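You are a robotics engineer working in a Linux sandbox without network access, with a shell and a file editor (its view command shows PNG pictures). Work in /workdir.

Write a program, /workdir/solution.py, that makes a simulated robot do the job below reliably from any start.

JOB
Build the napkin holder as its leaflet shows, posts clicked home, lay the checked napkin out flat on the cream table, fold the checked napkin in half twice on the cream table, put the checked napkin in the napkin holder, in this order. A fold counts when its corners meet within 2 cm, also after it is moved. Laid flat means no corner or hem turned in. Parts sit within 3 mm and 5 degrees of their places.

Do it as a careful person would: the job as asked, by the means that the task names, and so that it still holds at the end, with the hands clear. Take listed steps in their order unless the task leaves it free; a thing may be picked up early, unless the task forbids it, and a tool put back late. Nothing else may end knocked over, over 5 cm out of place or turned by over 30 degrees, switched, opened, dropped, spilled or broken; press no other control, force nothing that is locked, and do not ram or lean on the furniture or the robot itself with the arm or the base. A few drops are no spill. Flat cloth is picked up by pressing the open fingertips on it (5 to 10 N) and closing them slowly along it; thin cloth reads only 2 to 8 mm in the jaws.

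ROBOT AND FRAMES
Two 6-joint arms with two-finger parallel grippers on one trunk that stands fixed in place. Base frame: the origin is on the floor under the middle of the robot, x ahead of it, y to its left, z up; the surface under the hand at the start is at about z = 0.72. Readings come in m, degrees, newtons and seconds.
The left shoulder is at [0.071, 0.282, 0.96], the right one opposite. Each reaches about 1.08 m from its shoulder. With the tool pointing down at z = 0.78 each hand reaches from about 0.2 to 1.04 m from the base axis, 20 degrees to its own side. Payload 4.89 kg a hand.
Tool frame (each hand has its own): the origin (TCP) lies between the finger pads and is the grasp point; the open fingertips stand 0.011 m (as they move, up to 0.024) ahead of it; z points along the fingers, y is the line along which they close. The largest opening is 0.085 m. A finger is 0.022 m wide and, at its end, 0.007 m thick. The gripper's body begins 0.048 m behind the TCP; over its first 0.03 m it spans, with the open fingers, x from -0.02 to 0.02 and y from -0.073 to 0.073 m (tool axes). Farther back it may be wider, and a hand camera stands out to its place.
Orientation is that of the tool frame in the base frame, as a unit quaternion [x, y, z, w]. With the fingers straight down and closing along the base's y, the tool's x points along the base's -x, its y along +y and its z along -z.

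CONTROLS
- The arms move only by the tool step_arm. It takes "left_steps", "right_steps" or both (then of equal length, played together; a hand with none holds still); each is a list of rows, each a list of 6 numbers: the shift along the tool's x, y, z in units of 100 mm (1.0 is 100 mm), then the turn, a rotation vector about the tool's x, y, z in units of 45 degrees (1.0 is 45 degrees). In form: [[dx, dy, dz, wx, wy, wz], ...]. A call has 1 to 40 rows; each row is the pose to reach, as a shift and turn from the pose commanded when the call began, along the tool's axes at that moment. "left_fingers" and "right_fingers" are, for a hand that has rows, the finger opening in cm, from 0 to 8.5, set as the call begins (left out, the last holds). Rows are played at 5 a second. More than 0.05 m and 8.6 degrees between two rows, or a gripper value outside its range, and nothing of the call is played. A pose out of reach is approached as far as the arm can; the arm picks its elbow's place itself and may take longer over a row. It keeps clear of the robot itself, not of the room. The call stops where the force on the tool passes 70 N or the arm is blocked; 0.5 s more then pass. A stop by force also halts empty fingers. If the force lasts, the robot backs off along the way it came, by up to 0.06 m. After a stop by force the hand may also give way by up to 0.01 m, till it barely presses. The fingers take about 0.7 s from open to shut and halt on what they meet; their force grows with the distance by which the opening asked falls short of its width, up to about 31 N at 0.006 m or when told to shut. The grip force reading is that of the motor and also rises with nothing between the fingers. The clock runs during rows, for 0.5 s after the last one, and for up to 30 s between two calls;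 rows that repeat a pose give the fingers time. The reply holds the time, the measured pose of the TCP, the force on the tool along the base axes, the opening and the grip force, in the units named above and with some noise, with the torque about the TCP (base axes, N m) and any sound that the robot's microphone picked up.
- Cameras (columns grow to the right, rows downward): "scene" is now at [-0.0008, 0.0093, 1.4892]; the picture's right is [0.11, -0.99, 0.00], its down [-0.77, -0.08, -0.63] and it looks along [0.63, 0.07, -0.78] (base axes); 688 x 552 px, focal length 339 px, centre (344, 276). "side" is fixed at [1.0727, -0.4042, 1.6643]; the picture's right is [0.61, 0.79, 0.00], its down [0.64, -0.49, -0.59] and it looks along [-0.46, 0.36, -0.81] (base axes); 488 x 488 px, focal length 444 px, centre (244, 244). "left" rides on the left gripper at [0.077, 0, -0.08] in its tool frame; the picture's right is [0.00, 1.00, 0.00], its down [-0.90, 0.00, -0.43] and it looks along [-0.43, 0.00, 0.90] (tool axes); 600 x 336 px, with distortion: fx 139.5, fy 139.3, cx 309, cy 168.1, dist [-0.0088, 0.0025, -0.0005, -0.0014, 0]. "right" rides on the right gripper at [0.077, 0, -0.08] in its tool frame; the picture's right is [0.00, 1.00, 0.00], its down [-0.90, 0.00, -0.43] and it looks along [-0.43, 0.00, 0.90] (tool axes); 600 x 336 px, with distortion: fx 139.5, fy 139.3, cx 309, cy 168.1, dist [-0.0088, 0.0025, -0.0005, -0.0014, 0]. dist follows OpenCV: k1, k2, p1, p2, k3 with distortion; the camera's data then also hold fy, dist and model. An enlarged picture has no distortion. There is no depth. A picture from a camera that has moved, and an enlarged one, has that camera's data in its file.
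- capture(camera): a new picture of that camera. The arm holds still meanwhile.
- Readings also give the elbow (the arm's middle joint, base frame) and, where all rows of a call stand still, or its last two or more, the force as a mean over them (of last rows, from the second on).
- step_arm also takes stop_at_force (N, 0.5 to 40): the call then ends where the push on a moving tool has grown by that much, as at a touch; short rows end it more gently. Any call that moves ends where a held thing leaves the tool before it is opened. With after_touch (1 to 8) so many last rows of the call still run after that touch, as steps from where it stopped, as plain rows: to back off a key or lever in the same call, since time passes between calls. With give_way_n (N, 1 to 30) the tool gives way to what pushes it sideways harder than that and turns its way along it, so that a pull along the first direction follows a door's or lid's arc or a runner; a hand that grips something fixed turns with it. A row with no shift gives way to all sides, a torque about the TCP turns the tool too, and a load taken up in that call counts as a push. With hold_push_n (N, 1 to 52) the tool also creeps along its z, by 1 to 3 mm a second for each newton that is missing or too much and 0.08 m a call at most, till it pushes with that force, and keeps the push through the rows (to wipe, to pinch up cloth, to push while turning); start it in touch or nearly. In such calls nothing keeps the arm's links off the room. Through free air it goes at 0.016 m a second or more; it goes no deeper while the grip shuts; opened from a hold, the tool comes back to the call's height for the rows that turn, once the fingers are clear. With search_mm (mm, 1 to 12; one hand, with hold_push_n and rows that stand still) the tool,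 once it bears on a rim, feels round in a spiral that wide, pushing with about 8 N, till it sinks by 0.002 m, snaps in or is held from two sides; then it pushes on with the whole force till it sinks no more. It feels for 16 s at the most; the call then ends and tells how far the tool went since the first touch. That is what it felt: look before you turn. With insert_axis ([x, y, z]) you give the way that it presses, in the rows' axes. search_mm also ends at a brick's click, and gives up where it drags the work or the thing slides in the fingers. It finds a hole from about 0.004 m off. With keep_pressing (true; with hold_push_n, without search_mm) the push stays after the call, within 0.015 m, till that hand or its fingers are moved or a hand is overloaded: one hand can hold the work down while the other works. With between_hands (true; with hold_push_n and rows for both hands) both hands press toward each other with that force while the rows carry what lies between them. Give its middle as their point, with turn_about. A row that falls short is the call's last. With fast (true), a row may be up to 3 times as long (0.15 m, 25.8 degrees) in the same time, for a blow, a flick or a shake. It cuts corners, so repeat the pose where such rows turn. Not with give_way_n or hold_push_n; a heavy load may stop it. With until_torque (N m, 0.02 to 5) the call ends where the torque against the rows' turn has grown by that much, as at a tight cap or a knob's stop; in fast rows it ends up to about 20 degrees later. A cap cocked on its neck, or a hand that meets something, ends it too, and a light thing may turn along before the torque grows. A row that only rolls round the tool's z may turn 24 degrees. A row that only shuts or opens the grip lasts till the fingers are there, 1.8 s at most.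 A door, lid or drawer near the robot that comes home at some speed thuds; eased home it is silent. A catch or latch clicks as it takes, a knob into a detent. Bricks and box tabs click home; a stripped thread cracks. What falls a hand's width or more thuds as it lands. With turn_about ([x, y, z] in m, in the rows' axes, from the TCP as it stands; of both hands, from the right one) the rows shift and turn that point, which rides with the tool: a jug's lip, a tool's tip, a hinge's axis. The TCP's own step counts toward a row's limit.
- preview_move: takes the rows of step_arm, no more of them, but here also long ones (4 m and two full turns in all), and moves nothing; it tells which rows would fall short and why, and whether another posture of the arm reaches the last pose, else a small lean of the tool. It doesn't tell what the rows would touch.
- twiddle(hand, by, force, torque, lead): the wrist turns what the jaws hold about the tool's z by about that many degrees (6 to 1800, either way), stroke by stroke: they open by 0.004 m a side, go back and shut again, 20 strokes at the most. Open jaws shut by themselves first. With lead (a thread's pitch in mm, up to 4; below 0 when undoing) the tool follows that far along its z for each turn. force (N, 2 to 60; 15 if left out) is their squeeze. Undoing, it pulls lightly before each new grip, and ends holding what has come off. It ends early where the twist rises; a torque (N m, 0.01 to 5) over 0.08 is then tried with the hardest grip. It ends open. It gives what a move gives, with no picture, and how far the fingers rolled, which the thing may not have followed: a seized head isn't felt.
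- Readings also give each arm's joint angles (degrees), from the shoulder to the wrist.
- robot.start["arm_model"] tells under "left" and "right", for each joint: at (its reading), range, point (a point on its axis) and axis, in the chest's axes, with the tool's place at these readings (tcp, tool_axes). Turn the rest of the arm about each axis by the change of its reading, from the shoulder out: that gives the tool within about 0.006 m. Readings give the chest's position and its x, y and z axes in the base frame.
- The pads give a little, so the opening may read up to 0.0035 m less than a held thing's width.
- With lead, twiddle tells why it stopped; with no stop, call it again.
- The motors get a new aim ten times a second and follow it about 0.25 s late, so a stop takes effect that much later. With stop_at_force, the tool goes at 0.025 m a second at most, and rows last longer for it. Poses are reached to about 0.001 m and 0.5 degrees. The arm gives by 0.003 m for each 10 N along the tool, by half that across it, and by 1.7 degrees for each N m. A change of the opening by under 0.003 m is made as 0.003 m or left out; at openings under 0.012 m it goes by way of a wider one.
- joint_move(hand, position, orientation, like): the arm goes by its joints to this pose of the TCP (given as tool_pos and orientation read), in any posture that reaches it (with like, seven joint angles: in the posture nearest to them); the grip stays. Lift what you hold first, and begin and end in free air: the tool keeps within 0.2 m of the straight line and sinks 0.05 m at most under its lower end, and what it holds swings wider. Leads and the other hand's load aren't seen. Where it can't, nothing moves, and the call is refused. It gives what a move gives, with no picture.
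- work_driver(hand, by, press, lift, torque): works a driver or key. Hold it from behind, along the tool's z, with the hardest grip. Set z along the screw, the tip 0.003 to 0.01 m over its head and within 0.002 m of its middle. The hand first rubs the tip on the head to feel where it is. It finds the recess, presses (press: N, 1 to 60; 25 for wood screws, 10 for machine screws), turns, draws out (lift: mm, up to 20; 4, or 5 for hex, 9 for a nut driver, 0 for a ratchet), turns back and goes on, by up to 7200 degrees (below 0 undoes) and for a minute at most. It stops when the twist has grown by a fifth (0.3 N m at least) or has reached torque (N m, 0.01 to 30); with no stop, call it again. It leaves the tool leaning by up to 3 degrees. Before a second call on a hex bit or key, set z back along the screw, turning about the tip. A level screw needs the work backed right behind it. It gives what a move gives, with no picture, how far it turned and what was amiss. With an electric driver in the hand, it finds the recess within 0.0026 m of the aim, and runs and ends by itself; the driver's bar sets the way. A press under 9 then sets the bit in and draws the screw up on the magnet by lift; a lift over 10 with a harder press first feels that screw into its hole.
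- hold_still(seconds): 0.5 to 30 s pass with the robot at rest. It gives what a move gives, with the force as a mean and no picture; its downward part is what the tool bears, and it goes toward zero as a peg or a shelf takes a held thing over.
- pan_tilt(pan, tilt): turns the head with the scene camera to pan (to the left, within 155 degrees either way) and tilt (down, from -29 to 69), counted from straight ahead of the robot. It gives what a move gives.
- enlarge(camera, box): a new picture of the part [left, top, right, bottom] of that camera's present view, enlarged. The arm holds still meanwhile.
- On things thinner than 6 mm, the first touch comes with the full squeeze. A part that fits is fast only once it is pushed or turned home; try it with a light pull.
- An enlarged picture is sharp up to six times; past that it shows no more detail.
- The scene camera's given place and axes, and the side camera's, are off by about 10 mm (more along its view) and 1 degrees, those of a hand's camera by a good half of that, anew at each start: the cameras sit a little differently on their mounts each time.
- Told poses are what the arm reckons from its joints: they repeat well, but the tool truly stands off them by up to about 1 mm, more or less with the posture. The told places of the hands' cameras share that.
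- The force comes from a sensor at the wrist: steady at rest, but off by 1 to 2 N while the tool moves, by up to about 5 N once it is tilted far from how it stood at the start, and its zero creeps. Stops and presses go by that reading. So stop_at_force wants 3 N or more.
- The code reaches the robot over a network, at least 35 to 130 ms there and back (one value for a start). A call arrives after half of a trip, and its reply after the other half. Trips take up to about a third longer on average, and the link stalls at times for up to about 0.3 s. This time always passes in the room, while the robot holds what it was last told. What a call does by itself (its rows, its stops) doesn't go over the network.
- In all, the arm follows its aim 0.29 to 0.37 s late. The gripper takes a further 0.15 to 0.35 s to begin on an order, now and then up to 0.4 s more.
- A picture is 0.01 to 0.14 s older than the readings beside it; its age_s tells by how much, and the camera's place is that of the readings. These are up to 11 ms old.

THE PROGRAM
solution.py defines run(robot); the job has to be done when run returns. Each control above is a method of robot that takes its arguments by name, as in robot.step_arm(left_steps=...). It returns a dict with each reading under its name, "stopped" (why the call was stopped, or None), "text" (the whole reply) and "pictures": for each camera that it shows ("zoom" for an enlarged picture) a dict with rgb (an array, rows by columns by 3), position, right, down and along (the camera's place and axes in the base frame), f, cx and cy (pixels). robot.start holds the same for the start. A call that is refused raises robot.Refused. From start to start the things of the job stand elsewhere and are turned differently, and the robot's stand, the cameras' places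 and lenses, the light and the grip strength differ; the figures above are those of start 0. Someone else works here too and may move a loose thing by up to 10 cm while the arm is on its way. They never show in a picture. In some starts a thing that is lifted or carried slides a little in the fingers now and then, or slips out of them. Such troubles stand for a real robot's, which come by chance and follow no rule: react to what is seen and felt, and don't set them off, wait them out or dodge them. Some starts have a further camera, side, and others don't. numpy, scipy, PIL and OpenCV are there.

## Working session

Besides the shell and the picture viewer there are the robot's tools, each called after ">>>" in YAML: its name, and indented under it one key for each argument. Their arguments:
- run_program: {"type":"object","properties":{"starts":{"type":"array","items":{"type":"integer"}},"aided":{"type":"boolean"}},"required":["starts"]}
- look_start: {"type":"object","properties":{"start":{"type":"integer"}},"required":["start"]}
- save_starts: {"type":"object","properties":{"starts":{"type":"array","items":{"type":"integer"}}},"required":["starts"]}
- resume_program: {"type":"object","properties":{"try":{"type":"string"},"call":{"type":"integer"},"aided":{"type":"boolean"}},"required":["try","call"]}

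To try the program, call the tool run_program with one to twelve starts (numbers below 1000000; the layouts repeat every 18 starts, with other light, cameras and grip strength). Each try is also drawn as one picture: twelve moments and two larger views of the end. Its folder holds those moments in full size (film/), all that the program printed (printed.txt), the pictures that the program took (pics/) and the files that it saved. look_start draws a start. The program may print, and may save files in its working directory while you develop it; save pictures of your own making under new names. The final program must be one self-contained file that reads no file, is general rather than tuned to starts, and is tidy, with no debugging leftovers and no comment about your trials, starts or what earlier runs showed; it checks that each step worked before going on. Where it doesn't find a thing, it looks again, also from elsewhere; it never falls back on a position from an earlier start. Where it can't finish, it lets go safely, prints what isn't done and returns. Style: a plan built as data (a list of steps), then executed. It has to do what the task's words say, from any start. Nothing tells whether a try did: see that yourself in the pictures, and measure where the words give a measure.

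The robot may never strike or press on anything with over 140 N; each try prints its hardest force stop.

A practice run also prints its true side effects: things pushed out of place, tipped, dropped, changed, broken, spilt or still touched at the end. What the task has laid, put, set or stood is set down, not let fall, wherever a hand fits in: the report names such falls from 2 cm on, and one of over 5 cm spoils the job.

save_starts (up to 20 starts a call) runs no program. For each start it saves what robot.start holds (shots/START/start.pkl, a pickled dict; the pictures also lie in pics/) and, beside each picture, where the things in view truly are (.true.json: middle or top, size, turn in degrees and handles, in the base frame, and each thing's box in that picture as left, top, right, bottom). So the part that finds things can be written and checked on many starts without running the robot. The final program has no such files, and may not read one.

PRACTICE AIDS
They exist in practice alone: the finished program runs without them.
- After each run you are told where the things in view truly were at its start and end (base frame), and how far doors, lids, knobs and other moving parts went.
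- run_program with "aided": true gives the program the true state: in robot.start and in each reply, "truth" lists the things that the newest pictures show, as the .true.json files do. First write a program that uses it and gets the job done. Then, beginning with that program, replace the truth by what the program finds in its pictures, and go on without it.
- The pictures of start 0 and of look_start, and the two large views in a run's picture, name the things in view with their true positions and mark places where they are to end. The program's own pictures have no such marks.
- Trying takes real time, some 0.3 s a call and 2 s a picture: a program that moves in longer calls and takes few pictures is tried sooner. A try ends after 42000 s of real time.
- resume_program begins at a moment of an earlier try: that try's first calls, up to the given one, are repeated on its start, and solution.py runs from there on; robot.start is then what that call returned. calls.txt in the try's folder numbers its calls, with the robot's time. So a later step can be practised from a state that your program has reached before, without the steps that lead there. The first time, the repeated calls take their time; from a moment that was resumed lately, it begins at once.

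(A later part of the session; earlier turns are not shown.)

```bash
cd /workdir; ls; wc -l src/*.py; cat src/core.py
```

```text
cl.py
ds.py
last.sh
lg.py
lib.py
mk.py
mkdev.sh
mock.py
mont.py
pics
runs
shots
show.sh
solution.py
src
start0
t1.py
t2.py
t3.py
t4.py
t5.py
t6.py
t7.py
t8.py
t9.py
tmp
   289 src/bench.py
   513 src/build.py
    74 src/cl0.py
    52 src/cl1.py
   542 src/cloth.py
   239 src/core.py
    50 src/d1.py
   114 src/dev.py
    82 src/dev0.py
    21 src/e1.py
    24 src/e10.py
    18 src/e11.py
    19 src/e12.py
    40 src/e13.py
    37 src/e14.py
    27 src/e15.py
    42 src/e16.py
    38 src/e17.py
    42 src/e18.py
    31 src/e19.py
    16 src/e2.py
    48 src/e20.py
    16 src/e21.py
    79 src/e22.py
     5 src/e23.py
    59 src/e24.py
    98 src/e25.py
   102 src/e26.py
    12 src/e27.py
    80 src/e28.py
     8 src/e29.py
    26 src/e3.py
    17 src/e4.py
    19 src/e5.py
    14 src/e6.py
    36 src/e7.py
    35 src/e8.py
    17 src/e9.py
    72 src/eye.py
    92 src/face.py
   158 src/find.py
   156 src/fit.py
   258 src/flat.py
   214 src/fold.py
   241 src/hands.py
    14 src/m1.py
    14 src/m2.py
    66 src/main.py
   113 src/outline.py
    75 src/page.py
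    78 src/room.py
    34 src/rs.py
  4566 total
import collections
import functools
import itertools
import re

import cv2
import numpy as np
from scipy import ndimage, optimize
from scipy.spatial.transform import Rotation

HANDS = ("left", "right")
SIDES = {"left": 1, "right": -1}
TABLE = 0.72
AHEAD, LEFT, UP = np.eye(3)
DOWN = np.diag([-1.0, 1.0, -1.0])
TIP = 0.024


class Trouble(Exception):
    """A step did not work out."""


# ---------------------------------------------------------------- geometry

def other(hand):
    return HANDS[hand == "left"]


def vec(*values):
    return np.array(values, float)


def norm(v):
    return float(np.linalg.norm(v))


def unit(v):
    return np.asarray(v, float) / max(norm(v), 1e-12)


def at_height(p, z):
    return vec(p[0], p[1], z)


def heading(v):
    return float(np.degrees(np.arctan2(v[1], v[0])))


def direction(degrees):
    return vec(np.cos(np.radians(degrees)), np.sin(np.radians(degrees)), 0)


def wrap(degrees, period=360.0):
    return (degrees + period / 2) % period - period / 2


def rotation(rotvec):
    return cv2.Rodrigues(np.asarray(rotvec, float))[0]


def turn(axis, degrees):
    return rotation(unit(axis) * np.radians(degrees))


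def pose(position, axes=None):
    frame = np.eye(4)
    frame[:3, 3] = position
    if axes is not None:
        frame[:3, :3] = axes
    return frame


def shifted(frame, shift):
    return pose(frame[:3, 3] + shift, frame[:3, :3])


def apply(frame, points):
    return np.asarray(points) @ frame[:3, :3].T + frame[:3, 3]


def facing(yaw, tilt=0.0, lean=0.0):
    """Tool axes: fingers down and the camera's back towards `yaw`; `tilt` swings the fingertips
    forward about the closing line, `lean` swings them to the left."""
    return turn(UP, yaw) @ turn((1, 0, 0), lean) @ turn((0, 1, 0), -tilt) @ DOWN


def swing_and_yaw(axes):
    pivot = np.cross(-UP, axes[:, 2])
    swing = unit(pivot) * np.arctan2(norm(pivot), -axes[2, 2])
    return swing, heading(-(rotation(-swing) @ axes)[:, 0])


# ---------------------------------------------------------------- the arms

class Arm:
    """Closed-form inverse kinematics of one arm, elbow up, from the robot's own arm model."""

    def __init__(self, name, start):
        model = start["arm_model"][name]
        points = np.array(model["point"]) + start["chest position"]
        across = unit(model["axis"][1])
        flat = [p - across * (p @ across) for p in points]
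        self.mirror = vec(1, -1 if name == "left" else 1, 1)
        self.root = points[0]
        self.upper, self.fore = norm(flat[3] - flat[1]), norm(flat[4] - flat[3])
        self.side = abs((points[5] - points[0]) @ across)
        self.wrist = abs((points[6] - points[5]) @ unit(model["axis"][5]))
        self.hand = abs((np.array(model["tcp"]) - model["point"][5]) @ unit(model["axis"][6]))
        self.limits = np.delete(np.array(model["range"]), 2, 0)

    def solve(self, frame):
        """Joint angles and the places of shoulder, elbow, forearm's end and two wrist joints."""
        x, z = frame[:3, 0] * self.mirror, frame[:3, 2] * self.mirror
        centre = (frame[:3, 3] - self.root) * self.mirror - z * self.hand
        if np.hypot(*centre[:2]) < self.side + 0.05:
            return None
        pan = heading(centre) - np.degrees(np.arcsin(self.side / np.hypot(*centre[:2])))
        out, across = direction(pan), direction(pan + 90)
        link = unit(np.cross(z, across))
        end = centre - link * self.wrist - across * self.side
        bend = (end @ end - self.upper ** 2 - self.fore ** 2) / (2 * self.upper * self.fore)
        if abs(bend) >= 1:
            return None
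        elbow = np.arccos(bend)
        lift = np.arctan2(end @ out, end[2]) - np.arctan2(self.fore * np.sin(elbow), self.upper + self.fore * bend)
        pitch = np.degrees(lift + elbow) - wrap(np.degrees(np.arctan2(link @ out, link[2])) - 90)
        roll = np.degrees(np.arctan2(np.cross(x, link) @ z, -x @ link))
        angles = vec(pan, np.degrees(lift), np.degrees(elbow), pitch, np.degrees(np.arccos(z @ across)), roll)
        knee = self.upper * (out * np.sin(lift) + UP * np.cos(lift))
        places = np.array([across * self.side, knee, end, end + across * self.side, centre])
        return angles, places * self.mirror + self.root

    def margin(self, frame):
        """Degrees left to the nearest joint limit or singular posture; below 0 if out of reach."""
        solution = self.solve(frame)
        if solution is None:
            return -90.0
        q = solution[0]
        return float(min((q - self.limits[:, 0]).min(), (self.limits[:, 1] - q).min(),
                         q[2] - 10, q[4] - 20, 160 - q[4]))

    def yaw(self, frame):
        """The tool's yaw, counted so that a straight change of it keeps the last joint in range."""
        yaw = swing_and_yaw(frame[:3, :3])[1]
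        solution = self.solve(frame)
        rough = heading(frame[:3, 3] - self.root) if solution is None else \
            (solution[0][0] - solution[0][5]) * self.mirror[1]
        return rough + wrap(yaw - rough)

    def line(self, begin, end):
        """The pose as a function of the share of the way, and the turn in degrees."""
        swings = [swing_and_yaw(f[:3, :3])[0] for f in (begin, end)]
        yaws = [self.yaw(f) for f in (begin, end)]

        def between(s):
            axes = rotation(swings[0] + s * (swings[1] - swings[0])) @ facing(yaws[0] + s * (yaws[1] - yaws[0]))
            return pose(begin[:3, 3] + s * (end[:3, 3] - begin[:3, 3]), axes)

        stops = [between(s)[:3, :3] for s in np.linspace(0, 1, 5)]
        return between, 4 * max(np.degrees(Rotation.from_matrix(a.T @ b).magnitude())
                                for a, b in zip(stops, stops[1:]))


class Rig:
    """The robot's calls, in poses of the base frame."""

    def __init__(self, robot):
        self.robot = robot
        self.state, self.snaps = dict(robot.start), 0
        self.arms = {hand: Arm(hand, robot.start) for hand in HANDS}

    def call(self, name, **arguments):
        reply = getattr(self.robot, name)(**arguments)
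        self.state.update(reply)
        self.snaps += bool(re.search(r"heard:.*(snap|click)", reply["text"]))
        return reply

    def tool(self, hand):
        return pose(self.state[hand + "_tool_pos"], Rotation.from_quat(self.state[hand + "_orientation"]).as_matrix())

    def place(self, hand):
        return np.array(self.state[hand + "_tool_pos"])

    def force(self, hand):
        return np.array(self.state[hand + "_ft_force"])

    def opening(self, hand):
        return self.state[hand + "_opening"]

    def rows(self, paths, speed):
        """Cut the hands' paths, which have equally many stops, into rows that they play together."""
        rows = {hand: [] for hand in paths}
        last = {hand: self.tool(hand) for hand in paths}
        for stops in zip(*paths.values()):
            goal = dict(zip(paths, stops))
            lines = {hand: self.arms[hand].line(last[hand], goal[hand]) for hand in paths}
            count = max(max(norm(goal[h][:3, 3] - last[h][:3, 3]) * 5 / speed, lines[h][1] / 8.2) for h in paths)
            count = max(1, int(np.ceil(count - 0.02)))
            for hand in paths:
                rows[hand] += [lines[hand][0](k / count) for k in range(1, count + 1)]
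            last = goal
        return rows

    def follow(self, paths, speed=0.24, fingers=None, rest=0, **options):
        """Move along straight pieces at `speed` (m/s); `fingers` is an opening in m."""
        rows = self.rows(paths, speed)
        rows = {hand: frames + frames[-1:] * rest for hand, frames in rows.items()}
        origin = {hand: self.tool(hand) for hand in paths}
        for first in range(0, len(next(iter(rows.values()))), 40):
            arguments = dict(options)
            for hand, frames in rows.items():
                steps = [np.linalg.inv(origin[hand]) @ frame for frame in frames[first:first + 40]]
                arguments[hand + "_steps"] = [
                    np.r_[s[:3, 3] * 10, Rotation.from_matrix(s[:3, :3]).as_rotvec() * 4 / np.pi].tolist()
                    for s in steps]
                origin[hand] = origin[hand] @ steps[-1]
                if fingers is not None:
                    arguments[hand + "_fingers"] = 100 * float(fingers)
            reply = self.call("step_arm", **arguments)
            # Cloth that only brushes off a finger ends a call too; the opening tells afterwards what is still held.
            parted = re.search(r"row (\d+).*left the tool", reply["stopped"] or "")
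            if parted:
                return self.follow({hand: frames[first + int(parted[1]) - 1:] for hand, frames in rows.items()}, speed, fingers, **options)
            if reply["stopped"]:
                break
        return reply

    def move(self, hand, *stops, **options):
        return self.follow({hand: stops}, **options)

    def nudge(self, hand, shift, **options):
        return self.move(hand, shifted(self.tool(hand), shift), **options)

    def stay(self, hands, rows=2, fingers=None, **options):
        for hand in [hands] if isinstance(hands, str) else hands:
            options[hand + "_steps"] = [[0.0] * 6] * rows
            if fingers is not None:
                options[hand + "_fingers"] = 100 * float(fingers)
        return self.call("step_arm", **options)
```

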